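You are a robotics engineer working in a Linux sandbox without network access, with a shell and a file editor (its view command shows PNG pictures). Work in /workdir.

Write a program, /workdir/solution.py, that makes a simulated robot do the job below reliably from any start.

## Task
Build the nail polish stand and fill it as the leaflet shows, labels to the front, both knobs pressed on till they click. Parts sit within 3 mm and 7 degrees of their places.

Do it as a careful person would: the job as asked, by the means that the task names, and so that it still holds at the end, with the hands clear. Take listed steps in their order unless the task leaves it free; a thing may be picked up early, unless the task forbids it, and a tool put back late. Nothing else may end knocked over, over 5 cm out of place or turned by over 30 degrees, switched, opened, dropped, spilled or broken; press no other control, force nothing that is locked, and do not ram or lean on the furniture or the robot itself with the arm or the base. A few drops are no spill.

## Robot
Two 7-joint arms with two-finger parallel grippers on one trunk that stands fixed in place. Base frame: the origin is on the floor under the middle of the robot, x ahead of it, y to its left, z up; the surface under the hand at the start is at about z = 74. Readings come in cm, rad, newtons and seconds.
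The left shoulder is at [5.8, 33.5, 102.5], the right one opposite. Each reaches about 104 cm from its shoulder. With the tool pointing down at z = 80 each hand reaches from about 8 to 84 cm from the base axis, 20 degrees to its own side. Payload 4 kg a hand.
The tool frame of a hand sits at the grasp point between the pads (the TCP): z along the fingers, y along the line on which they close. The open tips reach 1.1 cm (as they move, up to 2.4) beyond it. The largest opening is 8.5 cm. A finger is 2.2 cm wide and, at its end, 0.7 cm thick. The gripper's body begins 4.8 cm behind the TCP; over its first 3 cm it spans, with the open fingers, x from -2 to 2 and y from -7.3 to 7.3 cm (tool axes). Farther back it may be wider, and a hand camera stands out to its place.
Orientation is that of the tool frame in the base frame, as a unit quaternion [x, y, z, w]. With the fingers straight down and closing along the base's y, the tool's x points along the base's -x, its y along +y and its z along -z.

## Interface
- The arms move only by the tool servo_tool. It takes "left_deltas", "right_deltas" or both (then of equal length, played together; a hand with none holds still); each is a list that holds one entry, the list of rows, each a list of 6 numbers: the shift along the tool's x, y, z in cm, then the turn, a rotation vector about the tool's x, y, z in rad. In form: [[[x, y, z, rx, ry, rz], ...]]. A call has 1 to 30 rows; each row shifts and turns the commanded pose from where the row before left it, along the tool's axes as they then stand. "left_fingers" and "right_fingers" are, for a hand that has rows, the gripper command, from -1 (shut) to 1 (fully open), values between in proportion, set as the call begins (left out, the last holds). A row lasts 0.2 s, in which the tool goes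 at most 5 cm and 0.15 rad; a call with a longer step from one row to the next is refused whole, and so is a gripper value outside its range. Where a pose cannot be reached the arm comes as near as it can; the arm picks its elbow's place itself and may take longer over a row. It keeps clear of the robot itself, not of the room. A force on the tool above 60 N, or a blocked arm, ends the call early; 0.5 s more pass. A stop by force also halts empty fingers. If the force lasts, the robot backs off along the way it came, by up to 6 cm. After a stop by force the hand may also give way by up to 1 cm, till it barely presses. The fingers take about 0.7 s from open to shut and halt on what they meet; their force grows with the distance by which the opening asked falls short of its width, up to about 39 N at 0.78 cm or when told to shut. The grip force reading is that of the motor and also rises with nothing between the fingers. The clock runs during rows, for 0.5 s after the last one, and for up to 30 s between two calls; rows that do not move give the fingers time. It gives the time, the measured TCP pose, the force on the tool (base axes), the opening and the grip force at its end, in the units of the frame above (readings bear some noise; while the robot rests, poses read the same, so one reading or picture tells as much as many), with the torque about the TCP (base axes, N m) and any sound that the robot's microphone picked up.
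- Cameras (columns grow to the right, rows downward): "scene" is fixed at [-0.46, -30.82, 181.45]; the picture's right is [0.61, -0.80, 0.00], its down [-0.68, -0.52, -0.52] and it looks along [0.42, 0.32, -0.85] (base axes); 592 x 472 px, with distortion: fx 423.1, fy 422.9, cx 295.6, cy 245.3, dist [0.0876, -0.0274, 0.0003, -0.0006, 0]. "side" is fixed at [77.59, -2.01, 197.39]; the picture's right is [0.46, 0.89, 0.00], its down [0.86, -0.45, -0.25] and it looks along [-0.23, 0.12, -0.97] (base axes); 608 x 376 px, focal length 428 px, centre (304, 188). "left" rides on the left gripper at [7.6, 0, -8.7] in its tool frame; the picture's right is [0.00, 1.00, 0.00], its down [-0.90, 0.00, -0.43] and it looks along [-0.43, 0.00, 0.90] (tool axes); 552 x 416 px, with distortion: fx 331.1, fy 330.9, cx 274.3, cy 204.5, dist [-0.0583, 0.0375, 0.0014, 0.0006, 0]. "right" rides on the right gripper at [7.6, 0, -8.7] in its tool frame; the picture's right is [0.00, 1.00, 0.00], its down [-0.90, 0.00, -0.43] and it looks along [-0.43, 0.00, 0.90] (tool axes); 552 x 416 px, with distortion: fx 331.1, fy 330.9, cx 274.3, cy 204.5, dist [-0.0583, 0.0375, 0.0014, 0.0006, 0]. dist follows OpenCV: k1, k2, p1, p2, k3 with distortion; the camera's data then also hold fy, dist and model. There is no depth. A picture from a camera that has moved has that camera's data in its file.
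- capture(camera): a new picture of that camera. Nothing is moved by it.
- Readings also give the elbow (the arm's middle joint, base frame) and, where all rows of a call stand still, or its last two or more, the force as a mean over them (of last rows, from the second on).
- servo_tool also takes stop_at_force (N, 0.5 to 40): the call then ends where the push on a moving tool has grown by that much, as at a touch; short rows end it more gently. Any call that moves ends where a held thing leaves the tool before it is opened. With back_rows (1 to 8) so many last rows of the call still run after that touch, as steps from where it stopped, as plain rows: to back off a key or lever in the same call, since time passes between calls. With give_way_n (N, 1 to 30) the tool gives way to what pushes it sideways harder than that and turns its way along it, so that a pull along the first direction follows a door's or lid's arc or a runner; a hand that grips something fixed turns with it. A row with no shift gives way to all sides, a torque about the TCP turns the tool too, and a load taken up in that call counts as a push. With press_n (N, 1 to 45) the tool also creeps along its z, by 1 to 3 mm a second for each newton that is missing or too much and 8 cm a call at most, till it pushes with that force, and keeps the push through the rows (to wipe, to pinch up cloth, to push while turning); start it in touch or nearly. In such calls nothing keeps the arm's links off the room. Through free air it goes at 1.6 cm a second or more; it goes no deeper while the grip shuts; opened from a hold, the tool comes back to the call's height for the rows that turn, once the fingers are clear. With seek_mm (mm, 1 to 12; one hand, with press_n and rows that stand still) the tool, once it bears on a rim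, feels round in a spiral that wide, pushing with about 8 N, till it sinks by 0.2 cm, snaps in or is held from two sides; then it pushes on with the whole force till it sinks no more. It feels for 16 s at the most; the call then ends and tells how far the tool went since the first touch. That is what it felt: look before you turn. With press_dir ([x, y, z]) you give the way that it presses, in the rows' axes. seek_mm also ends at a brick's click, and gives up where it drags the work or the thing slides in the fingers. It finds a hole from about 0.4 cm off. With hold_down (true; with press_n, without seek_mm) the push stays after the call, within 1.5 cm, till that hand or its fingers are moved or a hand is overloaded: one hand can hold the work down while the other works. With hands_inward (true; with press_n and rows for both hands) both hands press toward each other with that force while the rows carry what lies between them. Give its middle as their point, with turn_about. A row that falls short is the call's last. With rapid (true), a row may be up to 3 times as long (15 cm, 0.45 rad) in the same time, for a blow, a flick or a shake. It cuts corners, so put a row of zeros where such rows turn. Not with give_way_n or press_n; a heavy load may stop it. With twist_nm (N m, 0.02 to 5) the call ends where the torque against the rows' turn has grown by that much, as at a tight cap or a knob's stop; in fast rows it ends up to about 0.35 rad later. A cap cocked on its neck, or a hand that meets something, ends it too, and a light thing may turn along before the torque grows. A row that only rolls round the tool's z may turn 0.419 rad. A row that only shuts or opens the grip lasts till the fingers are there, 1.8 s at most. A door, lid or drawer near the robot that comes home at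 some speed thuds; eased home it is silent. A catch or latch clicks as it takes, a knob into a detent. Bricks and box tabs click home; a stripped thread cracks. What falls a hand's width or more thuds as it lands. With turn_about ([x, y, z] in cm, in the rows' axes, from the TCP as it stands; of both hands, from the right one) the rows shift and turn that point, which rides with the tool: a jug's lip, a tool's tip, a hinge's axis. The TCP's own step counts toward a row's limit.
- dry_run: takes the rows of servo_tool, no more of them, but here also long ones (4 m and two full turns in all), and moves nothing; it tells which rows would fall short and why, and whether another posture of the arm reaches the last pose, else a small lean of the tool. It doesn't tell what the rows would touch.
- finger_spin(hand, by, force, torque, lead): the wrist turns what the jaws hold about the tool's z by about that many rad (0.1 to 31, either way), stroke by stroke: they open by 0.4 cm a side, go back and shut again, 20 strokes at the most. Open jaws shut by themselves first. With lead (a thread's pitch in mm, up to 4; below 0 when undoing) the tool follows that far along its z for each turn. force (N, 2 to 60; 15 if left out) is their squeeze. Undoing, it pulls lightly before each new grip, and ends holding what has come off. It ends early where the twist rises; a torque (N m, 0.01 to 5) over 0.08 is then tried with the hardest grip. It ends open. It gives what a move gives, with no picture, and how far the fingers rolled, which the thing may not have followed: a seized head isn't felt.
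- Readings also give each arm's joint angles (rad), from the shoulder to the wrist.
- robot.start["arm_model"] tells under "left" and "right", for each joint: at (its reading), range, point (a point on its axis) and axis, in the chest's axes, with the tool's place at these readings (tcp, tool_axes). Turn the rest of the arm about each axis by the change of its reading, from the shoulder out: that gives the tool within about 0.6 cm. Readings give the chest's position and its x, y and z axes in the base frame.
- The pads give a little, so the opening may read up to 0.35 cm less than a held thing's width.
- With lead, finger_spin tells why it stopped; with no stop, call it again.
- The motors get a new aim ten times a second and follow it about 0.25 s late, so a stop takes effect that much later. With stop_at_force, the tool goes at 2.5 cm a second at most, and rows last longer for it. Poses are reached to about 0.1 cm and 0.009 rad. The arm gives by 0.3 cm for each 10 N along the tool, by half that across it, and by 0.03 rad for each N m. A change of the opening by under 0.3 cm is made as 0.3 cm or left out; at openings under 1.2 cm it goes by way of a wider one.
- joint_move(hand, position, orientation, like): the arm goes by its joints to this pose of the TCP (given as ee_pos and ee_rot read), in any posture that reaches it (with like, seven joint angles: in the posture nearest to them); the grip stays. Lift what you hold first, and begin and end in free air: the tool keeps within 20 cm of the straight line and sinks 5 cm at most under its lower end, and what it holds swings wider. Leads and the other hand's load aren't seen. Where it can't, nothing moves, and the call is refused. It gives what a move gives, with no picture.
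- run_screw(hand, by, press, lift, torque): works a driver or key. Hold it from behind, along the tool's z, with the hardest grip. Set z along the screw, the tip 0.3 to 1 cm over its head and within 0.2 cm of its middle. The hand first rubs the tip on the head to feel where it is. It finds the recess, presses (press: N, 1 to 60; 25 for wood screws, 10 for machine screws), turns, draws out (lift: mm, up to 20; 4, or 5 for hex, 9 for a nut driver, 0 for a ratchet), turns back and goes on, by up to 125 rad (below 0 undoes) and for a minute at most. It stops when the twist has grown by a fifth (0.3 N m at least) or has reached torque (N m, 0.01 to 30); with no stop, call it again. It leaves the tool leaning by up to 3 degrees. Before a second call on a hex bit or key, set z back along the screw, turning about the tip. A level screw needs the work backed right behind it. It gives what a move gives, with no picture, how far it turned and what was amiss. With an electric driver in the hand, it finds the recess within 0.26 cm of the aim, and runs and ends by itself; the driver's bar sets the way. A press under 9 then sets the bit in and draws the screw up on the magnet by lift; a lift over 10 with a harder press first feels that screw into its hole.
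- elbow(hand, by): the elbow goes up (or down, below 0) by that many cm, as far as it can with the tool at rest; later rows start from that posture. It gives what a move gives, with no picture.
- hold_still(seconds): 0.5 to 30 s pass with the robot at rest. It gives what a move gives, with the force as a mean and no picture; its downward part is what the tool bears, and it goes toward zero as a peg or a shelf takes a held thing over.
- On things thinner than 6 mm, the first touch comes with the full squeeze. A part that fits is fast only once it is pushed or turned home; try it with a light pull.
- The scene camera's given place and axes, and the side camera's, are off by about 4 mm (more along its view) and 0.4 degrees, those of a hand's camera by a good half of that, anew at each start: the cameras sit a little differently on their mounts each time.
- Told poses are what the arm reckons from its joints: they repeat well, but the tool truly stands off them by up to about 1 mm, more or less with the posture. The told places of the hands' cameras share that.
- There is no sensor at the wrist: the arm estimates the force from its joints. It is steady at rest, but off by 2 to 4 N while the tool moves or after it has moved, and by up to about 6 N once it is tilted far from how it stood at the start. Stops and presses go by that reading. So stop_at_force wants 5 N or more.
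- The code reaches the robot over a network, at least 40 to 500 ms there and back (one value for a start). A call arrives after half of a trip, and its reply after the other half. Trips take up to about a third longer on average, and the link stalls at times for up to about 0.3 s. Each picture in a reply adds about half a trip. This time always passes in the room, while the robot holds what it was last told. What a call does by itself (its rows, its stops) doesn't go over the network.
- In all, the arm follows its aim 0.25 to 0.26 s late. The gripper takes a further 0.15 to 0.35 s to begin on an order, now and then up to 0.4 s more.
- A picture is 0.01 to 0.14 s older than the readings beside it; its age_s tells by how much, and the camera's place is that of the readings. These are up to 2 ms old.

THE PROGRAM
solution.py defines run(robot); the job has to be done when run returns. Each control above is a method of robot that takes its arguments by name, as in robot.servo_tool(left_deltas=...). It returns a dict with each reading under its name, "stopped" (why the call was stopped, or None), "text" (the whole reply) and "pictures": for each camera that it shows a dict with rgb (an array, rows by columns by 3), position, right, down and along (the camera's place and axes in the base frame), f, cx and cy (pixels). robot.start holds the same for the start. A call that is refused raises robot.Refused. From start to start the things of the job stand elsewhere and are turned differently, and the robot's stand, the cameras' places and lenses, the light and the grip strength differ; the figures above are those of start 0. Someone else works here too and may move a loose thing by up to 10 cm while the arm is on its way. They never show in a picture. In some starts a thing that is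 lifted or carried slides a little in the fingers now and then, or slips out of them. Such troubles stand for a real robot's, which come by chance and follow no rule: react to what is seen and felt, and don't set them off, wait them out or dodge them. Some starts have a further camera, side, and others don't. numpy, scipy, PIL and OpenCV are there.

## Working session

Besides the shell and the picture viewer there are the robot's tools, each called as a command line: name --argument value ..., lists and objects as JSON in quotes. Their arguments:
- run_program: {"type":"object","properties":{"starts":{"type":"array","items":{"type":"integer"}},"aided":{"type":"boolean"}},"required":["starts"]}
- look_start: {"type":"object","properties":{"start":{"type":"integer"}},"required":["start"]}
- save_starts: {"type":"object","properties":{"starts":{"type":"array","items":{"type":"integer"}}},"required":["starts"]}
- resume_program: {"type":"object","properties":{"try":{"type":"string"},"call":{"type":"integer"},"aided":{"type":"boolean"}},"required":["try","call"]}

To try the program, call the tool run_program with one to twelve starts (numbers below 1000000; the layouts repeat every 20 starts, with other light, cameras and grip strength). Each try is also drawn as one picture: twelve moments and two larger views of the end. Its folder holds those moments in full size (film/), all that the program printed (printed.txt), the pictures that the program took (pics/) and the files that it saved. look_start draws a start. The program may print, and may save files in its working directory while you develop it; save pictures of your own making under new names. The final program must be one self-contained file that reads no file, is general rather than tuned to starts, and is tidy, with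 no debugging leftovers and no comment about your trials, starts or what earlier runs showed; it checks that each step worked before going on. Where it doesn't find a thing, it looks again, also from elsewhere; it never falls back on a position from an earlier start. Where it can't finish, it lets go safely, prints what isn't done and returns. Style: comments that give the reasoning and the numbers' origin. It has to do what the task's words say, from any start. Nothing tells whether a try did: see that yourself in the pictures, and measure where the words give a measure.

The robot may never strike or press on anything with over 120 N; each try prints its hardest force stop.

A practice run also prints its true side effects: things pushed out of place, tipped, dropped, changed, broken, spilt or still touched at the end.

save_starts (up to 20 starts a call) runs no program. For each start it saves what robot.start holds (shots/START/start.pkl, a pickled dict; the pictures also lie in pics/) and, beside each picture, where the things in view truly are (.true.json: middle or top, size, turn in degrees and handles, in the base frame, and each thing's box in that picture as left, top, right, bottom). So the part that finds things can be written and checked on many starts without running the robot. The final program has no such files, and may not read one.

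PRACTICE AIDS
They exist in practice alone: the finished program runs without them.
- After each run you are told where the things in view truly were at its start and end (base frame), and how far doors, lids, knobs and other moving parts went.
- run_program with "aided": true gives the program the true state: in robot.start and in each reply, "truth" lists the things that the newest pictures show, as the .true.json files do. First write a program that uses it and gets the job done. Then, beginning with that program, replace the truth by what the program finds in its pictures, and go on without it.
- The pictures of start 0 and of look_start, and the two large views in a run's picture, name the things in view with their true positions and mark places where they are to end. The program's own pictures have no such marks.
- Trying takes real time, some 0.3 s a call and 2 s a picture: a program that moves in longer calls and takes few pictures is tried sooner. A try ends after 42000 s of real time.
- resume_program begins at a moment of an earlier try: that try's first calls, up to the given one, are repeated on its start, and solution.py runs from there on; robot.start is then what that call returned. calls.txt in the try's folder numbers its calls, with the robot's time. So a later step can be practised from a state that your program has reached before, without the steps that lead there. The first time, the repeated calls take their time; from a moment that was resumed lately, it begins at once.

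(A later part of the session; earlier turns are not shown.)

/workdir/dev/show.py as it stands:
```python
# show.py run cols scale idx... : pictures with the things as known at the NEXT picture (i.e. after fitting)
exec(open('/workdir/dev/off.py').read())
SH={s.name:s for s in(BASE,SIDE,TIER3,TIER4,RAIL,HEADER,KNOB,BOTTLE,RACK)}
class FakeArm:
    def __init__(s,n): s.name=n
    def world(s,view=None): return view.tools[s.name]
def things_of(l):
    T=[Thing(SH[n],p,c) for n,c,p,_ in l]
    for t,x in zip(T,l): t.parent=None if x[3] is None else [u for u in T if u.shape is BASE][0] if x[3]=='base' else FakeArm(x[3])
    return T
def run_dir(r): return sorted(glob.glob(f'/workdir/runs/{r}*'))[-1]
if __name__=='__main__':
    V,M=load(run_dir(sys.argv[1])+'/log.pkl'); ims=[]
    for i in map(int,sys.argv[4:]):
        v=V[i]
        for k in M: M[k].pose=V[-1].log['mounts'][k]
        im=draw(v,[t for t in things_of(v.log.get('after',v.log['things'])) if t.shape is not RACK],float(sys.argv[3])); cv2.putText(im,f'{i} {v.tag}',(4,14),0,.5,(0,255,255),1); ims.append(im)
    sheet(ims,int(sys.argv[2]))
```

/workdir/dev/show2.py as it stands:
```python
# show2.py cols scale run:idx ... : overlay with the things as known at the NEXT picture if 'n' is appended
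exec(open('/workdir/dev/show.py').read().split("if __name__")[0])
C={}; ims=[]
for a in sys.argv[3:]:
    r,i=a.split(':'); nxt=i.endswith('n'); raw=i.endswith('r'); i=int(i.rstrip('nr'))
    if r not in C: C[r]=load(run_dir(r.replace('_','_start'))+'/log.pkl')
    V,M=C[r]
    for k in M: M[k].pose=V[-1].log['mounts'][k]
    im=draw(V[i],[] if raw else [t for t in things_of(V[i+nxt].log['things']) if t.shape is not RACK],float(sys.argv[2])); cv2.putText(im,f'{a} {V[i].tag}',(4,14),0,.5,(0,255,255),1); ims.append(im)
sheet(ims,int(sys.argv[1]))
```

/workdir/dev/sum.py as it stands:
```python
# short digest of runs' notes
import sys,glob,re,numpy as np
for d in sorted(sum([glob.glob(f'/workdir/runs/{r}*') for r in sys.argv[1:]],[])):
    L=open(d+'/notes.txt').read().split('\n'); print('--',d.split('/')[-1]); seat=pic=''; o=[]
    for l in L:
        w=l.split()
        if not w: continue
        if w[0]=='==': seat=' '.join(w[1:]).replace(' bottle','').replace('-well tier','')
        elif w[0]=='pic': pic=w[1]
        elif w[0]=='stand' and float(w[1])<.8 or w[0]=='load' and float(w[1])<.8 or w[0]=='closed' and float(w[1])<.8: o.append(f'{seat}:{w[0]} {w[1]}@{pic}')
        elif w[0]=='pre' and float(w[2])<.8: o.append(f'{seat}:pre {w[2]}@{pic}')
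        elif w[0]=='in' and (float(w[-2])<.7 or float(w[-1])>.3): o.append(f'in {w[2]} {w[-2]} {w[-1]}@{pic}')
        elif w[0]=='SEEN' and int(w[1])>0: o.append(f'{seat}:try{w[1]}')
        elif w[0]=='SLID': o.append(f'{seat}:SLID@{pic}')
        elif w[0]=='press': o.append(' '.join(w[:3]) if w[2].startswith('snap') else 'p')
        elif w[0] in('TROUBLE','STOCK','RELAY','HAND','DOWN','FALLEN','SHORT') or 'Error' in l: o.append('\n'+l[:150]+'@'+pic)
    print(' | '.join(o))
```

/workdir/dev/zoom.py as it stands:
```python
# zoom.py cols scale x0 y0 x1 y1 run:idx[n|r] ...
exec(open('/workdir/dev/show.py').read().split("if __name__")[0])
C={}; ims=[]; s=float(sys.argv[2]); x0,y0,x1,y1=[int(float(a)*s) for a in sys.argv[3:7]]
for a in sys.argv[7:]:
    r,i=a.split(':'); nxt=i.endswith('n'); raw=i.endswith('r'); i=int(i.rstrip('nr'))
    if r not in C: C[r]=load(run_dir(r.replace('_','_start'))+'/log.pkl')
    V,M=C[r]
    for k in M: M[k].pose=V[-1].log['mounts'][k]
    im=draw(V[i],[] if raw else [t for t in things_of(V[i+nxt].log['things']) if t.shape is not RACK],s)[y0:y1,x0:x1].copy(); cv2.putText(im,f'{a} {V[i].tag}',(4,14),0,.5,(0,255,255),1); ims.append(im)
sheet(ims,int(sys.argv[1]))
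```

run_program --starts '[109,115,118,120,121,122,123,124]'

```text
start 109: the program ran to its end; ended at 1292 s after 704 calls; force stops 0; side effects: none; picture: runs/030_start109/film.png
truly, at the start (base frame, cm): stand base middle [56.1, 10.0, 74.6], turned -96.0 degrees; stepped side middle [59.3, 27.4, 85.4], turned -88.0 degrees; stepped side middle [59.2, 31.4, 85.4], turned -88.0 degrees; back rail middle [58.8, 35.9, 77.0], turned 2.0 degrees; header sign middle [57.0, 45.8, 75.7], turned -164.0 degrees; three-well tier middle [45.7, -21.2, 74.7], turned -92.0 degrees; sealed polish middle [32.8, -27.1, 77.8], turned -110.0 degrees; sealed polish middle [38.9, -19.2, 77.8], turned -97.0 degrees; sealed polish middle [30.5, -9.1, 77.8], turned -100.0 degrees; four-well tier middle [62.8, -18.8, 74.7], turned -98.0 degrees; sealed polish middle [36.0, -8.0, 77.8], turned -173.0 degrees; sealed polish middle [31.7, 7.6, 77.8], turned -85.0 degrees; sealed polish middle [39.8, -24.7, 77.8], turned -101.0 degrees; sealed polish middle [31.6, -21.6, 77.8], turned 8.0 degrees; three-well tier middle [53.7, -19.0, 74.7], turned -84.0 degrees; sealed polish middle [40.4, 3.0, 77.8], turned -92.0 degrees
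truly, at the end (base frame, cm): stand base middle [56.1, 10.0, 74.6], turned -96.0 degrees; stepped side middle [55.4, 0.5, 84.8], turned -96.0 degrees; stepped side middle [57.2, 19.4, 84.8], turned -96.0 degrees; back rail middle [62.4, 9.4, 85.2], turned 84.0 degrees; header sign middle [63.9, 9.2, 92.9], turned -96.0 degrees; three-well tier middle [59.1, 9.7, 84.1], turned 84.0 degrees; sealed polish middle [50.4, 15.3, 81.8], turned -95.0 degrees; sealed polish middle [49.9, 10.6, 81.8], turned -96.0 degrees; sealed polish middle [49.5, 6.0, 81.8], turned -95.0 degrees; four-well tier middle [54.5, 10.2, 81.1], turned -96.0 degrees; sealed polish middle [55.3, 17.0, 84.8], turned -96.0 degrees; sealed polish middle [54.8, 12.5, 84.8], turned -96.0 degrees; sealed polish middle [54.3, 7.9, 84.8], turned -96.0 degrees; sealed polish middle [53.9, 3.3, 84.8], turned -96.0 degrees; three-well tier middle [49.9, 10.6, 78.1], turned -96.0 degrees; sealed polish middle [59.5, 14.2, 87.8], turned -97.0 degrees
Looking anew: the four-well tier was not between the fingers.
Looking anew: the four-well tier slipped out of the fingers.
The stand is built and filled.

start 115: the program ran to its end; ended at 958 s after 489 calls; force stops 0; side effects: none; picture: runs/030_start115/film.png
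truly, at the start (base frame, cm): stand base middle [48.9, 2.4, 74.6], turned -97.0 degrees; stepped side middle [51.2, 21.9, 85.4], turned -86.0 degrees; stepped side middle [50.9, 25.9, 85.4], turned -86.0 degrees; back rail middle [50.4, 30.3, 77.0], turned 4.0 degrees; header sign middle [51.6, 41.6, 75.7], turned 15.0 degrees; three-well tier middle [40.5, -23.8, 74.7], turned -98.0 degrees; sealed polish middle [30.1, -37.2, 77.8], turned -119.0 degrees; sealed polish middle [33.1, -23.8, 77.8], turned -98.0 degrees; sealed polish middle [25.7, -14.3, 77.8], turned -114.0 degrees; four-well tier middle [58.6, -23.8, 74.7], turned -83.0 degrees; sealed polish middle [33.8, -13.0, 77.8], turned -84.0 degrees; sealed polish middle [25.5, -7.7, 77.8], turned -85.0 degrees; sealed polish middle [32.8, -32.3, 77.8], turned -80.0 degrees; sealed polish middle [27.2, -27.6, 77.8], turned -96.0 degrees; three-well tier middle [49.6, -23.8, 74.7], turned -86.0 degrees; sealed polish middle [28.3, 3.5, 77.8], turned -89.0 degrees
truly, at the end (base frame, cm): stand base middle [48.9, 2.4, 74.6], turned -97.0 degrees; stepped side middle [48.0, -7.0, 84.8], turned -97.0 degrees; stepped side middle [50.3, 11.8, 84.8], turned -97.0 degrees; back rail middle [55.3, 1.6, 85.2], turned 83.0 degrees; header sign middle [56.8, 1.5, 92.9], turned 83.0 degrees; three-well tier middle [51.9, 2.0, 84.1], turned -97.0 degrees; sealed polish middle [43.3, 7.8, 81.8], turned -98.0 degrees; sealed polish middle [42.8, 3.2, 81.8], turned -97.0 degrees; sealed polish middle [42.3, -1.4, 81.8], turned -97.0 degrees; four-well tier middle [47.4, 2.6, 81.1], turned -97.0 degrees; sealed polish middle [48.2, 9.4, 84.8], turned -97.0 degrees; sealed polish middle [47.7, 4.9, 84.8], turned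 -97.0 degrees; sealed polish middle [47.0, 0.3, 84.8], turned -97.0 degrees; sealed polish middle [46.4, -4.2, 84.8], turned -98.0 degrees; three-well tier middle [42.8, 3.2, 78.1], turned -97.0 degrees; sealed polish middle [52.5, 6.6, 87.8], turned -97.0 degrees
The stand is built and filled.

start 118: the program ran to its end; ended at 944 s after 550 calls; force stops 0; side effects: none; picture: runs/030_start118/film.png
truly, at the start (base frame, cm): stand base middle [47.9, 5.7, 74.6], turned -90.0 degrees; stepped side middle [55.4, 23.6, 85.4], turned -73.0 degrees; stepped side middle [54.2, 27.4, 85.4], turned -73.0 degrees; back rail middle [52.7, 31.7, 77.0], turned 17.0 degrees; header sign middle [47.3, 45.7, 75.7], turned 162.0 degrees; three-well tier middle [41.1, -26.7, 74.7], turned -98.0 degrees; sealed polish middle [26.8, -29.6, 77.8], turned -69.0 degrees; sealed polish middle [33.2, -24.0, 77.8], turned -112.0 degrees; sealed polish middle [26.0, -12.8, 77.8], turned -150.0 degrees; four-well tier middle [61.2, -24.3, 74.7], turned -89.0 degrees; sealed polish middle [42.7, -10.1, 77.8], turned -62.0 degrees; sealed polish middle [29.4, -1.8, 77.8], turned -116.0 degrees; sealed polish middle [31.4, -37.3, 77.8], turned -38.0 degrees; sealed polish middle [32.2, -32.4, 77.8], turned -82.0 degrees; three-well tier middle [50.4, -33.1, 74.7], turned 84.0 degrees; sealed polish middle [33.9, 0.5, 77.8], turned -91.0 degrees
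truly, at the end (base frame, cm): stand base middle [47.9, 5.7, 74.6], turned -91.0 degrees; stepped side middle [48.0, -3.8, 84.8], turned -91.0 degrees; stepped side middle [48.2, 15.2, 84.8], turned -91.0 degrees; back rail middle [54.3, 5.6, 85.2], turned 90.0 degrees; header sign middle [55.9, 5.7, 92.9], turned 89.0 degrees; three-well tier middle [41.7, 5.7, 78.1], turned -90.0 degrees; sealed polish middle [41.8, 10.4, 81.8], turned -90.0 degrees; sealed polish middle [41.7, 5.7, 81.8], turned -90.0 degrees; sealed polish middle [41.7, 1.1, 81.8], turned -90.0 degrees; four-well tier middle [46.3, 5.7, 81.1], turned -90.0 degrees; sealed polish middle [46.3, 12.7, 84.8], turned -90.0 degrees; sealed polish middle [46.3, 8.1, 84.8], turned -90.0 degrees; sealed polish middle [46.3, 3.5, 84.8], turned -90.0 degrees; sealed polish middle [46.3, -1.1, 84.8], turned -90.0 degrees; three-well tier middle [50.9, 5.7, 84.1], turned 89.0 degrees; sealed polish middle [51.0, 10.3, 87.8], turned -90.0 degrees
Looking anew: the header did not stay in its place.
The stand is built and filled.

start 120: the program ran to its end; ended at 941 s after 561 calls; force stops 0; side effects: none; picture: runs/030_start120/film.png
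truly, at the start (base frame, cm): stand base middle [53.7, 6.1, 74.6], turned -87.0 degrees; stepped side middle [55.8, 23.0, 85.4], turned -86.0 degrees; stepped side middle [55.5, 27.0, 85.4], turned -86.0 degrees; back rail middle [55.0, 31.5, 77.0], turned 4.0 degrees; header sign middle [51.6, 46.1, 75.7], turned -170.0 degrees; three-well tier middle [45.1, -23.8, 74.7], turned -95.0 degrees; sealed polish middle [33.0, -35.2, 77.8], turned -105.0 degrees; sealed polish middle [37.2, -24.6, 77.8], turned -78.0 degrees; sealed polish middle [32.4, -14.2, 77.8], turned 90.0 degrees; four-well tier middle [64.8, -31.0, 74.7], turned 93.0 degrees; sealed polish middle [37.1, -11.6, 77.8], turned -92.0 degrees; sealed polish middle [34.8, 0.2, 77.8], turned 121.0 degrees; sealed polish middle [37.5, -32.4, 77.8], turned -85.0 degrees; sealed polish middle [31.9, -29.0, 77.8], turned -95.0 degrees; three-well tier middle [56.4, -22.5, 74.7], turned 86.0 degrees; sealed polish middle [39.8, -2.8, 77.8], turned -89.0 degrees
truly, at the end (base frame, cm): stand base middle [53.8, 6.1, 74.6], turned -87.0 degrees; stepped side middle [54.5, -3.4, 84.8], turned -87.0 degrees; stepped side middle [53.6, 15.6, 84.8], turned -87.0 degrees; back rail middle [60.2, 6.4, 85.2], turned 93.0 degrees; header sign middle [61.7, 6.5, 92.9], turned -87.0 degrees; three-well tier middle [56.8, 6.2, 84.1], turned -87.0 degrees; sealed polish middle [47.4, 10.4, 81.8], turned -87.0 degrees; sealed polish middle [47.7, 5.9, 81.8], turned -87.0 degrees; sealed polish middle [47.9, 1.2, 81.8], turned -87.0 degrees; four-well tier middle [52.2, 6.0, 81.1], turned 93.0 degrees; sealed polish middle [51.9, 12.9, 84.8], turned -87.0 degrees; sealed polish middle [52.1, 8.3, 84.8], turned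 -88.0 degrees; sealed polish middle [52.3, 3.7, 84.8], turned -87.0 degrees; sealed polish middle [52.6, -0.9, 84.8], turned -88.0 degrees; three-well tier middle [47.6, 5.8, 78.1], turned 93.0 degrees; sealed polish middle [56.6, 10.8, 87.8], turned -87.0 degrees
Looking anew: the grey bottle has shifted in the fingers.
The stand is built and filled.

start 121: the program ran to its end; ended at 1379 s after 710 calls; force stops 0; side effects: none; picture: runs/030_start121/film.png
truly, at the start (base frame, cm): stand base middle [51.1, -6.2, 74.6], turned -99.0 degrees; stepped side middle [42.3, 12.7, 85.4], turned -86.0 degrees; stepped side middle [42.0, 16.6, 85.4], turned -86.0 degrees; back rail middle [41.5, 21.1, 77.0], turned 4.0 degrees; header sign middle [42.0, 42.3, 75.7], turned 79.0 degrees; three-well tier middle [40.5, -35.7, 74.7], turned -87.0 degrees; sealed polish middle [27.5, -40.3, 77.8], turned -2.0 degrees; sealed polish middle [32.4, -33.8, 77.8], turned -168.0 degrees; sealed polish middle [24.8, -22.0, 77.8], turned -91.0 degrees; four-well tier middle [60.4, -37.2, 74.7], turned -91.0 degrees; sealed polish middle [32.6, -23.8, 77.8], turned -76.0 degrees; sealed polish middle [34.3, -10.7, 77.8], turned -97.0 degrees; sealed polish middle [34.2, -43.6, 77.8], turned -102.0 degrees; sealed polish middle [24.9, -33.6, 77.8], turned -81.0 degrees; three-well tier middle [50.4, -37.8, 74.7], turned -92.0 degrees; sealed polish middle [35.8, -4.0, 77.8], turned -124.0 degrees
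truly, at the end (base frame, cm): stand base middle [51.1, -6.2, 74.6], turned -99.0 degrees; stepped side middle [49.9, -15.6, 84.8], turned -99.0 degrees; stepped side middle [52.7, 3.2, 84.8], turned -99.0 degrees; back rail middle [57.4, -7.2, 85.2], turned -98.0 degrees; header sign middle [58.9, -7.3, 92.9], turned 82.0 degrees; three-well tier middle [45.0, -5.3, 78.1], turned -99.0 degrees; sealed polish middle [45.7, -0.7, 81.8], turned -98.0 degrees; sealed polish middle [44.9, -5.3, 81.8], turned -99.0 degrees; sealed polish middle [44.3, -9.8, 81.8], turned -99.0 degrees; four-well tier middle [49.6, -5.9, 81.1], turned -98.0 degrees; sealed polish middle [50.6, 0.9, 84.8], turned -98.0 degrees; sealed polish middle [49.8, -3.7, 84.8], turned -99.0 degrees; sealed polish middle [49.2, -8.2, 84.8], turned -99.0 degrees; sealed polish middle [48.6, -12.8, 84.8], turned -99.0 degrees; three-well tier middle [54.1, -6.6, 84.1], turned -98.0 degrees; sealed polish middle [54.7, -2.1, 87.8], turned -99.0 degrees
Looking anew: the three-well tier was not between the fingers.
Looking anew: the pink bottle has shifted in the fingers.
Looking anew: the pink bottle has shifted in the fingers.
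The stand is built and filled.

start 122: the program ran to its end; ended at 802 s after 487 calls; force stops 0; side effects: none; picture: runs/030_start122/film.png
truly, at the start (base frame, cm): stand base middle [54.2, 5.1, 74.6], turned -102.0 degrees; stepped side middle [56.3, 24.3, 85.4], turned -81.0 degrees; stepped side middle [55.7, 28.2, 85.4], turned -81.0 degrees; back rail middle [54.8, 32.6, 77.0], turned 9.0 degrees; header sign middle [43.8, 48.6, 75.7], turned 160.0 degrees; three-well tier middle [45.6, -27.4, 74.7], turned -82.0 degrees; sealed polish middle [30.9, -31.5, 77.8], turned -59.0 degrees; sealed polish middle [38.7, -25.0, 77.8], turned -85.0 degrees; sealed polish middle [34.0, -10.4, 77.8], turned -71.0 degrees; four-well tier middle [65.1, -25.9, 74.7], turned -83.0 degrees; sealed polish middle [47.2, -12.0, 77.8], turned -82.0 degrees; sealed polish middle [39.1, 5.8, 77.8], turned 65.0 degrees; sealed polish middle [36.4, -34.5, 77.8], turned -66.0 degrees; sealed polish middle [31.0, -26.1, 77.8], turned -111.0 degrees; three-well tier middle [55.0, -27.9, 74.7], turned -89.0 degrees; sealed polish middle [31.3, -1.0, 77.8], turned -109.0 degrees
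truly, at the end (base frame, cm): stand base middle [54.2, 5.1, 74.6], turned -102.0 degrees; stepped side middle [52.4, -4.2, 84.8], turned -102.0 degrees; stepped side middle [56.4, 14.4, 84.8], turned -102.0 degrees; back rail middle [60.4, 3.8, 85.2], turned 78.0 degrees; header sign middle [61.9, 3.5, 92.9], turned 78.0 degrees; three-well tier middle [48.2, 6.4, 78.1], turned -102.0 degrees; sealed polish middle [49.1, 10.9, 81.8], turned -101.0 degrees; sealed polish middle [48.2, 6.4, 81.8], turned -102.0 degrees; sealed polish middle [47.2, 1.9, 81.8], turned -102.0 degrees; four-well tier middle [52.7, 5.4, 81.1], turned -102.0 degrees; sealed polish middle [54.1, 12.1, 84.8], turned -102.0 degrees; sealed polish middle [53.1, 7.7, 84.8], turned -102.0 degrees; sealed polish middle [52.2, 3.1, 84.8], turned -102.0 degrees; sealed polish middle [51.3, -1.3, 84.8], turned -102.0 degrees; three-well tier middle [57.2, 4.5, 84.1], turned -102.0 degrees; sealed polish middle [58.1, 8.9, 87.8], turned -102.0 degrees
The stand is built and filled.

start 123: the program ran to its end; ended at 1405 s after 801 calls; force stops 0; side effects: none; picture: runs/030_start123/film.png
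truly, at the start (base frame, cm): stand base middle [38.4, -8.0, 74.6], turned 180.0 degrees; stepped side middle [49.6, 11.1, 85.4], turned -95.0 degrees; stepped side middle [50.0, 15.1, 85.4], turned -95.0 degrees; back rail middle [50.2, 19.6, 77.0], turned -5.0 degrees; header sign middle [43.9, 29.7, 75.7], turned -6.0 degrees; three-well tier middle [42.9, -38.0, 74.7], turned -86.0 degrees; sealed polish middle [33.4, -52.1, 77.8], turned -108.0 degrees; sealed polish middle [35.7, -39.0, 77.8], turned -85.0 degrees; sealed polish middle [27.8, -26.5, 77.8], turned -103.0 degrees; four-well tier middle [58.6, -33.2, 74.7], turned -95.0 degrees; sealed polish middle [36.3, -28.1, 77.8], turned -89.0 degrees; sealed polish middle [29.2, -21.7, 77.8], turned -86.0 degrees; sealed polish middle [33.2, -46.8, 77.8], turned -95.0 degrees; sealed polish middle [27.4, -43.2, 77.8], turned -64.0 degrees; three-well tier middle [50.4, -36.7, 74.7], turned -86.0 degrees; sealed polish middle [35.1, -20.9, 77.8], turned -105.0 degrees
truly, at the end (base frame, cm): stand base middle [38.4, -8.0, 74.6], turned 180.0 degrees; stepped side middle [28.9, -8.1, 84.8], turned 180.0 degrees; stepped side middle [48.0, -8.2, 84.8], turned 180.0 degrees; back rail middle [38.4, -14.3, 85.2], turned 0.0 degrees; header sign middle [38.5, -15.9, 92.9], turned 0.0 degrees; three-well tier middle [38.4, -11.0, 84.1], turned 0.0 degrees; sealed polish middle [43.1, -1.9, 81.8], turned 180.0 degrees; sealed polish middle [38.6, -1.8, 81.8], turned 179.0 degrees; sealed polish middle [34.0, -1.8, 81.8], turned 180.0 degrees; four-well tier middle [38.5, -6.4, 81.1], turned 180.0 degrees; sealed polish middle [45.4, -6.4, 84.8], turned 180.0 degrees; sealed polish middle [40.8, -6.4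, 84.8], turned 180.0 degrees; sealed polish middle [36.2, -6.4, 84.8], turned -180.0 degrees; sealed polish middle [31.6, -6.3, 84.8], turned 180.0 degrees; three-well tier middle [38.5, -1.8, 78.1], turned 0.0 degrees; sealed polish middle [43.0, -11.0, 87.8], turned 179.0 degrees
Looking anew: the back rail does not go in.
The stand is built and filled.

start 124: the program ran to its end; ended at 1204 s after 676 calls; force stops 0; side effects: none; picture: runs/030_start124/film.png
truly, at the start (base frame, cm): stand base middle [47.9, -1.9, 74.6], turned -93.0 degrees; stepped side middle [55.2, 17.6, 85.4], turned -80.0 degrees; stepped side middle [54.5, 21.6, 85.4], turned -80.0 degrees; back rail middle [53.6, 26.0, 77.0], turned 10.0 degrees; header sign middle [46.0, 46.9, 75.7], turned -58.0 degrees; three-well tier middle [40.9, -32.6, 74.7], turned -90.0 degrees; sealed polish middle [35.2, -43.9, 77.8], turned -119.0 degrees; sealed polish middle [33.6, -31.1, 77.8], turned -119.0 degrees; sealed polish middle [31.0, -5.7, 77.8], turned -113.0 degrees; four-well tier middle [59.0, -28.6, 74.7], turned -89.0 degrees; sealed polish middle [27.1, -16.6, 77.8], turned -100.0 degrees; sealed polish middle [25.7, -8.8, 77.8], turned -102.0 degrees; sealed polish middle [29.1, -36.1, 77.8], turned -86.0 degrees; sealed polish middle [33.9, -37.8, 77.8], turned -67.0 degrees; three-well tier middle [48.3, -30.2, 74.7], turned -89.0 degrees; sealed polish middle [37.9, -18.2, 77.8], turned 91.0 degrees
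truly, at the end (base frame, cm): stand base middle [47.9, -1.9, 74.6], turned -93.0 degrees; stepped side middle [47.6, -11.4, 84.8], turned -93.0 degrees; stepped side middle [48.6, 7.6, 84.8], turned -93.0 degrees; back rail middle [54.3, -2.2, 85.2], turned 87.0 degrees; header sign middle [55.8, -2.3, 92.9], turned -93.0 degrees; three-well tier middle [50.9, -2.0, 84.1], turned -93.0 degrees; sealed polish middle [42.0, 3.0, 81.8], turned -93.0 degrees; sealed polish middle [41.8, -1.5, 81.8], turned -93.0 degrees; sealed polish middle [41.5, -6.1, 81.8], turned -92.0 degrees; four-well tier middle [46.3, -1.8, 81.1], turned -93.0 degrees; sealed polish middle [46.6, 5.1, 84.8], turned -93.0 degrees; sealed polish middle [46.4, 0.5, 84.8], turned -93.0 degrees; sealed polish middle [46.2, -4.1, 84.8], turned -92.0 degrees; sealed polish middle [46.0, -8.7, 84.8], turned -93.0 degrees; three-well tier middle [41.8, -1.5, 78.1], turned -93.0 degrees; sealed polish middle [51.1, 2.6, 87.8], turned -93.0 degrees
Looking anew: the three-well tier was not between the fingers.
Looking anew: the header did not stay in its place.
The stand is built and filled.
```

```bash
cd /workdir; cp -r src src_030; python3 dev/sum.py 030 | cut -c1-420
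```

```text
-- 030_start109

STOCK 75.8 21 []@13 | four:closed 0.06@30 | 
TROUBLE the four-well tier was not between the fingers 243.6@30 | 
FALLEN four-well tier [ 53.379 -18.800  74.620] [0.000 0.000 1.000]@49 | 
STOCK 377.7 21 []@49 | 
TROUBLE the four-well tier slipped out of the fingers 405.3@51 | 
FALLEN four-well tier [ 53.450 -19.002  74.649] [-0.000  0.000  1.000]@70 | 
STOCK 538.7 21 []@70 | 
RELAY three-well tier right 4.4 6.2 [6.004 0.000 2.420] [ 0.017 -0.000 -1.000]@75 | 
DOWN three-well tier [ 52.000 -20.000  74.700] [0.000 0.000 1.000]@77 | 
FALLEN three-well tier [ 52.028 -20.018  74.657] [ 0.000 -0.000  1.000]@82 | black:closed 0.79@104 | header:load 0.76@147 | p | press 25 snap | knob:load 0.78@157 | knob:load 0.62@158 | knob:SLID@158 | press 15 snap
-- 030_start115

STOCK 86.3 21 []@13 | header:load 0.75@97 | in header 0.98 0.31@99 | p | press 25 snap | press 15 snap
-- 030_start118

STOCK 73.8 21 []@13 | 
SHORT rise left [ 0.100  0.100 -0.600 -0.100 -0.700 -0.000] [0.651, 0.674, 0.342, 1.218, -0.229, 1.278, -1.874]@99 | 
SHORT rise left [-0.200 -0.000  0.500  0.100  0.700  0.000] [0.653, 0.644, 0.356, 1.059, -0.208, 1.47, -1.902]@100 | in header 0.96 0.78@101 | 
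TROUBLE the header did not stay in its place 748.0@101 | 
STOCK 821.5 21 []@115 | press 15 snap | press 15 snap
-- 030_start120

STOCK 70.4 21 []@13 | grey:load 0.27@51 | 
TROUBLE the grey bottle has shifted in the fingers 380.1@51 | grey:load 0.28@52 | 
DOWN grey bottle [ 48.000 -16.000  77.800] [0.000 0.000 1.000]@52 | 
STOCK 465.8 21 []@66 | p | press 25 snap | p | press 25 snap
-- 030_start121

STOCK 84.4 21 []@13 | three:load 0.68@27 | three:SLID@27 | three:closed 0.03@35 | 
TROUBLE the three-well tier was not between the fingers 297.0@35 | 
FALLEN three-well tier [ 58.430 -43.633  74.646] [0.000 0.000 1.000]@54 | 
STOCK 433.3 21 []@54 | black:closed 0.78@76 | pink:load 0.35@97 | 
TROUBLE the pink bottle has shifted in the fingers 753.7@97 | pink:load 0.35@98 | 
DOWN pink bottle [ 46.000 -28.000  77.800] [0.000 0.000 1.000]@98 | 
STOCK 854.7 21 []@112 | pink:load 0.28@115 | 
TROUBLE the pink bottle has shifted in the fingers 883.0@115 | pink:load 0.27@116 | 
DOWN pink bottle [ 54.000 -30.000  77.800] [0.000 0.000 1.000]@116 | 
STOCK 983.5 21 []@130 | yellow:stand 0.78@151 | p | press 25 snap | press 15 snap
-- 030_start122

STOCK 68.6 21 []@13 | p | press 25 snap | press 15 snap
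-- 030_start123

STOCK 88.0 21 []@13 | back rail:try1 | back rail:try2 | back rail:try3 | back rail:try4 | back rail:try5 | back rail:try6 | back rail:try7 | back rail:try8 | back rail:try9 | back rail:try10 | back rail:try11 | 
TROUBLE the back rail does not go in 472.6@64 | 
DOWN back rail [58.000 -2.000 76.500] [0.000 0.000 1.000]@65 | 
STOCK 567.6 21 []@79 | 
RELAY brown bottle left 1.45 3.25 [0.001 0.001 7.217] [-0.001 -0.000 -1.000]@84 | 
DOWN brown bottle [60.000 -2.000 77.800] [0.000 0.000 1.000]@86 | 
FALLEN brown bottle [60.008 -1.905 77.778] [0.000 0.000 1.000]@91 | 
RELAY blue bottle left 1.45 3.25 [ 0.002 -0.002  7.395] [-0.001  0.001 -1.000]@111 | 
DOWN blue bottle [ 38.000 -26.000  77.800] [0.000 0.000 1.000]@113 | 
FALLEN blue bottle [ 37.992 -25.971  77.785] [-0.000 -0.000  1.000]@118 | 
SHORT dry left [ 38.500  -7.600 103.900   4.700   0.000  -0.400] [42.400 29.700 84.600 -0.100  0.000 -0.000] 0.87@149 | 
SHORT fetch left [ 0.100 -0.300 -0.100 -0.500 -0.000 -2.100] [-3.0, -0.415, -3.04, 2.068, -0.052, 0.649, 3.081]@149 | 
SHORT fetch left [ 0.100 -1.100 -0.500 -1.400 -0.900 -6.900] [-2.988, -0.417, -3.042, 2.072, -0.021, 0.641, 3.075]@149 | 
SHORT fetch left [ 0.000 -1.200 -0.500 -1.700 -0.400 -6.300] [-2.983, -0.421, -3.04, 2.065, -0.014, 0.651, 3.075]@149 | 
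SHORT fetch left [ 0.000 -1.100 -0.400 -2.100 -0.700 -5.800] [-2.976, -0.422, -3.037, 2.068, -0.005, 0.641, 3.074]@149 | 
SHORT fetch left [ 0.100 -1.000 -0.400 -2.400 -0.300 -5.400] [-2.972, -0.424, -3.035, 2.065, 0.002, 0.649, 3.075]@149 | press 15 snap | press 15 snap
-- 030_start124

STOCK 75.2 21 []@13 | 
TROUBLE the three-well tier was not between the fingers 201.6@24 | 
FALLEN three-well tier [ 46.922 -38.338  74.644] [-0.000 -0.000  1.000]@43 | 
STOCK 339.2 21 []@43 | 
RELAY three-well tier right 4.4 6.2 [7.500 0.000 2.382] [-0.000 -0.000 -1.000]@43 | 
DOWN three-well tier [ 50.000 -30.000  74.700] [0.000 0.000 1.000]@45 | 
FALLEN three-well tier [ 49.959 -30.059  74.563] [0.000 0.000 1.000]@50 | back rail:load 0.47@68 | back rail:SLID@68 | 
SHORT rise left [ 0.100 -0.000 -0.500 -0.200 -0.000 -0.200] [0.853, 0.864, 0.426, 1.058, -0.22, 1.333, -2.019]@70 | back rail:try1 | in header 0.99 0.67@129 | 
TROUBLE the header did not stay in its place 1006.3@129 | 
STOCK 1079.4 21 []@143 | p | press 25 snap | press 15 snap
```

```bash
cd /workdir && python3 dev/zoom.py 6 2.6 220 60 335 250 030_120:50r 030_120:51r 030_121:96r 030_121:97r 030_121:114r 030_121:115r; grep -n "pic 9[5-8] " -A3 runs/030_start121/notes.txt | cut -c1-150;  grep -n "== back" -A48 runs/030_start123/notes.txt | grep -v pic | cut -c1-130 | head -42
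```

```text
340:  pic 95 right fetch
341-pre right 0.95 [-0.010  0.004  0.008  0.125  0.050 -2.800] grasp [-0.023 -0.172 -0.985] 3.3
342-faces pink [ 3.158 -0.656 -3.757  0.000]
343-grip 1.44 34.7 [ 0.027 -0.007 -0.023 -0.054 -0.171 -0.134]
344:  pic 96 right seize
345-closed 0.92
346:  pic 97 right measure
347-  load 0.35 [-0.023 -0.043 -0.002 -0.117 -0.359 -1.824] 1.118033988749895
348-TROUBLE the pink bottle has shifted in the fingers 753.7
349:  pic 98 right unload
350-  load 0.35 [-0.025 -0.038 -0.005 -0.080 -0.361 -1.781] 1.118033988749895
351-DOWN pink bottle [ 46.000 -28.000  77.800] [0.000 0.000 1.000]
352-  ! 770.7 servo stopped in row 25 (right hand): the force on the tool changed by as much as was asked; the commanded pose now lies on the row's li
143:== back rail
145-pre left 0.95 [ 0.405 -0.010  0.009 -0.001  0.110  0.012] grasp [-0.000  0.000 -1.000] 2.7
146-grip 0.87 38.1 [-0.018  0.055  0.038  0.075  0.002  0.041]
148-closed 0.91
150-  load 0.88 [ 0.000  0.025  0.029  0.017 -0.017 -0.068]
151-  stand 0.98 [ 0.049 -0.029 -0.044  0.033] lean [ 0.006 -0.198]
152-    align 2 0.031
153-  ! 327.0 servo stopped in row 17 (left hand): the force on the tool changed by as much as was asked; the commanded pose now l
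154-lowered [0.015 0.014 2.417 0.015 0.052 2.488] [0.400 0.000 2.000]
156-  load 0.91 [ 0.000  0.062  0.087  0.040 -0.041 -0.079]
157-  stand 0.96 [ 0.025 -0.037 -0.035 -0.023] lean [-0.002 -0.198]
158-SEEN 0 [-0.008  0.018  2.388 -0.007  0.045  2.476]
160-  load 0.88 [ 0.000  0.051  0.058  0.035 -0.021 -0.059]
161-  stand 0.97 [-0.021  0.012  0.008 -0.033] lean [ 0.038 -0.073]
162-    align 3 0.024
163-  ! 340.7 servo stopped in row 17 (left hand): the force on the tool changed by as much as was asked; the commanded pose now l
164-lowered [-0.070  0.040  2.444 -0.070  0.054  2.490] [1.000 0.800 1.900]
166-  load 0.9 [ 0.000  0.037  0.066  0.020 -0.031 -0.070]
167-  stand 0.97 [ 0.022  0.024  0.022 -0.002] lean [-0.076 -0.073]
168-SEEN 1 [-0.083  0.028  2.414 -0.083  0.036  2.465]
170-  load 0.88 [-0.000  0.044  0.080  0.024 -0.026 -0.066]
171-  stand 0.97 [-0.012 -0.017 -0.032  0.013] lean [0.056 0.049]
172-    align 3 0.021
173-  ! 354.6 servo stopped in row 17 (left hand): the force on the tool changed by as much as was asked; the commanded pose now l
174-lowered [-0.016 -0.039  2.391 -0.016 -0.022  2.439] [-0.300  0.400  0.300]
176-  load 0.88 [ 0.000  0.052  0.060  0.036 -0.033 -0.041]
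177-  stand 0.98 [ 0.008 -0.013  0.020 -0.013] lean [-0.029  0.049]
178-SEEN 2 [-0.024 -0.002  2.384 -0.024 -0.008  2.442]
180-  load 0.88 [ 0.000  0.052  0.090  0.030 -0.046 -0.063]
181-  stand 0.95 [-0.005  0.011 -0.001  0.019] lean [0.044 0.142]
182-    align 3 0.017
183-  ! 368.2 servo stopped in row 17 (left hand): the force on the tool changed by as much as was asked; the commanded pose now l
184-lowered [-0.021  0.081  2.364 -0.021  0.074  2.424] [ 0.400  1.000 -0.200]
186-  load 0.9 [ 0.000  0.022  0.078  0.003 -0.036 -0.087]
187-  stand 0.96 [ 0.006  0.033 -0.039 -0.004] lean [0.050 0.142]
188-SEEN 3 [-0.048  0.047  2.433 -0.048  0.050  2.473]
190-  load 0.9 [ 0.000  0.052  0.084  0.030 -0.037 -0.105]
191-  stand 0.97 [ 0.008 -0.034  0.025  0.012] lean [0.046 0.204]
--
308:== back rail
310-pre right 0.96 [ 0.000 -0.030  0.018  0.002  0.066 -0.060] grasp [ 0.000  0.000 -1.000] 2.7
311-grip 0.87 38.1 [ 0.008 -0.044  0.059 -0.008  0.045 -0.154]
```

View /workdir/tmp/a.png

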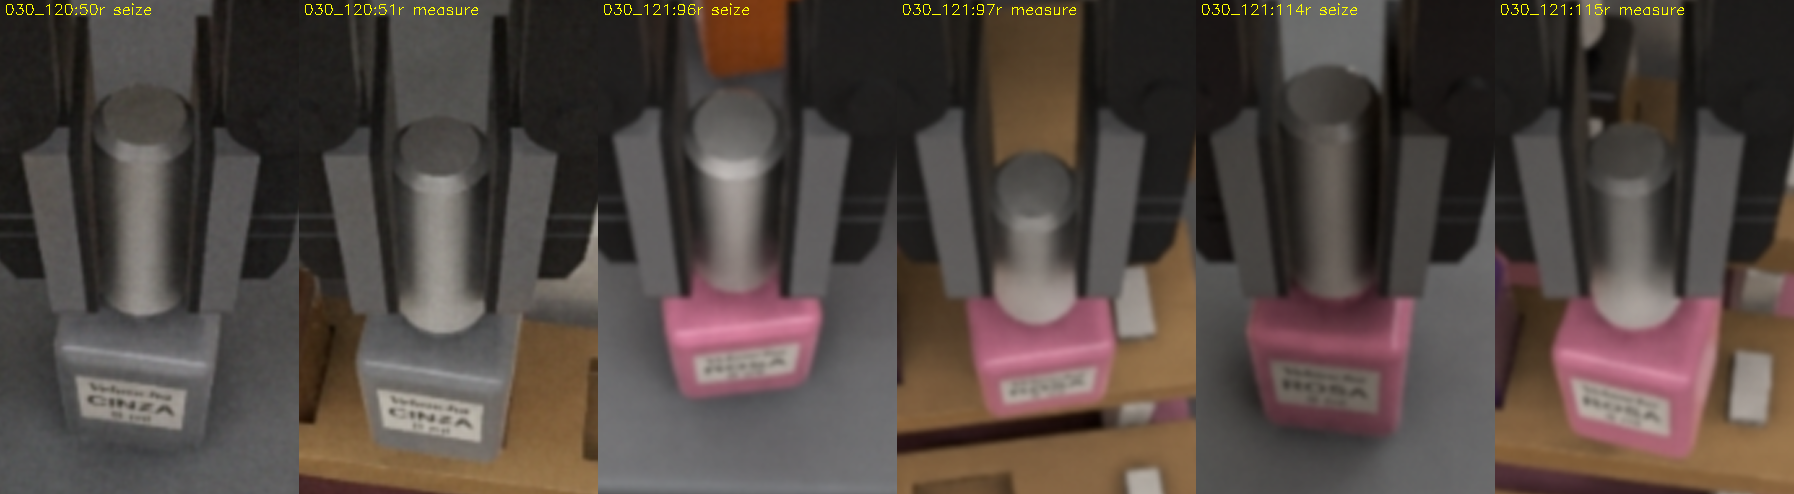

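```bash
cd /workdir && grep -n "== back" -A8 runs/030_start123/notes.txt | grep pic; python3 dev/show2.py 2 1.6 030_123:39n 030_123:40n 030_123:41n 030_123:42n; grep -h -A2 "== back" runs/02[67]*/notes.txt runs/030*/notes.txt | grep pre | cut -c1-120
```

```text
144-  pic 39 left fetch
147-  pic 40 left seize
149-  pic 41 left measure
309-  pic 80 right fetch
312-  pic 81 right seize
314-  pic 82 right measure
pre left 0.96 [-0.101 -0.002 -0.032  0.002  0.113  0.007] grasp [-0.000  0.000 -1.000] 2.7
pre left 0.96 [-0.055 -0.029 -0.013  0.001 -0.080  0.001] grasp [ 0.000  0.000 -1.000] 2.7
pre right 0.96 [ 0.027  0.044 -0.020  0.001 -0.069  0.003] grasp [ 0.000  0.000 -1.000] 2.7
pre left 0.96 [-0.053  0.050 -0.014 -0.000 -0.080 -0.019] grasp [-0.000  0.000 -1.000] 2.7
pre left 0.96 [-0.040 -0.027 -0.015 -0.004  0.016  0.032] grasp [-0.000  0.000 -1.000] 2.7
pre left 0.96 [0.083 0.013 0.031 0.001 0.067 0.020] grasp [-0.000  0.000 -1.000] 2.7
pre left 0.96 [ 0.058 -0.017 -0.029  0.000 -0.116  0.003] grasp [ 0.000  0.000 -1.000] 2.7
pre left 0.96 [ 0.044  0.005  0.014  0.004 -0.042 -0.011] grasp [ 0.000  0.000 -1.000] 2.7
pre left 0.96 [-0.022 -0.014  0.025  0.001  0.024 -0.014] grasp [ 0.000  0.000 -1.000] 2.7
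pre left 0.96 [-0.024  0.059 -0.009 -0.001 -0.011 -0.047] grasp [-0.000  0.000 -1.000] 2.7
pre left 0.96 [-0.064  0.034 -0.028  0.003 -0.113  0.008] grasp [-0.000  0.000 -1.000] 2.7
pre left 0.96 [-0.008  0.008 -0.042  0.002  0.011 -0.039] grasp [-0.000  0.000 -1.000] 2.7
pre right 0.96 [-0.050 -0.021  0.071  0.010  0.005  0.039] grasp [ 0.000  0.000 -1.000] 2.7
pre left 0.96 [-0.104  0.009 -0.035 -0.001 -0.032 -0.050] grasp [-0.000  0.000 -1.000] 2.7
pre left 0.95 [ 0.405 -0.010  0.009 -0.001  0.110  0.012] grasp [-0.000  0.000 -1.000] 2.7
pre right 0.96 [ 0.000 -0.030  0.018  0.002  0.066 -0.060] grasp [ 0.000  0.000 -1.000] 2.7
pre left 0.96 [ 0.023 -0.036 -0.048  0.012 -0.082  0.080] grasp [-0.000  0.000 -1.000] 2.7
```

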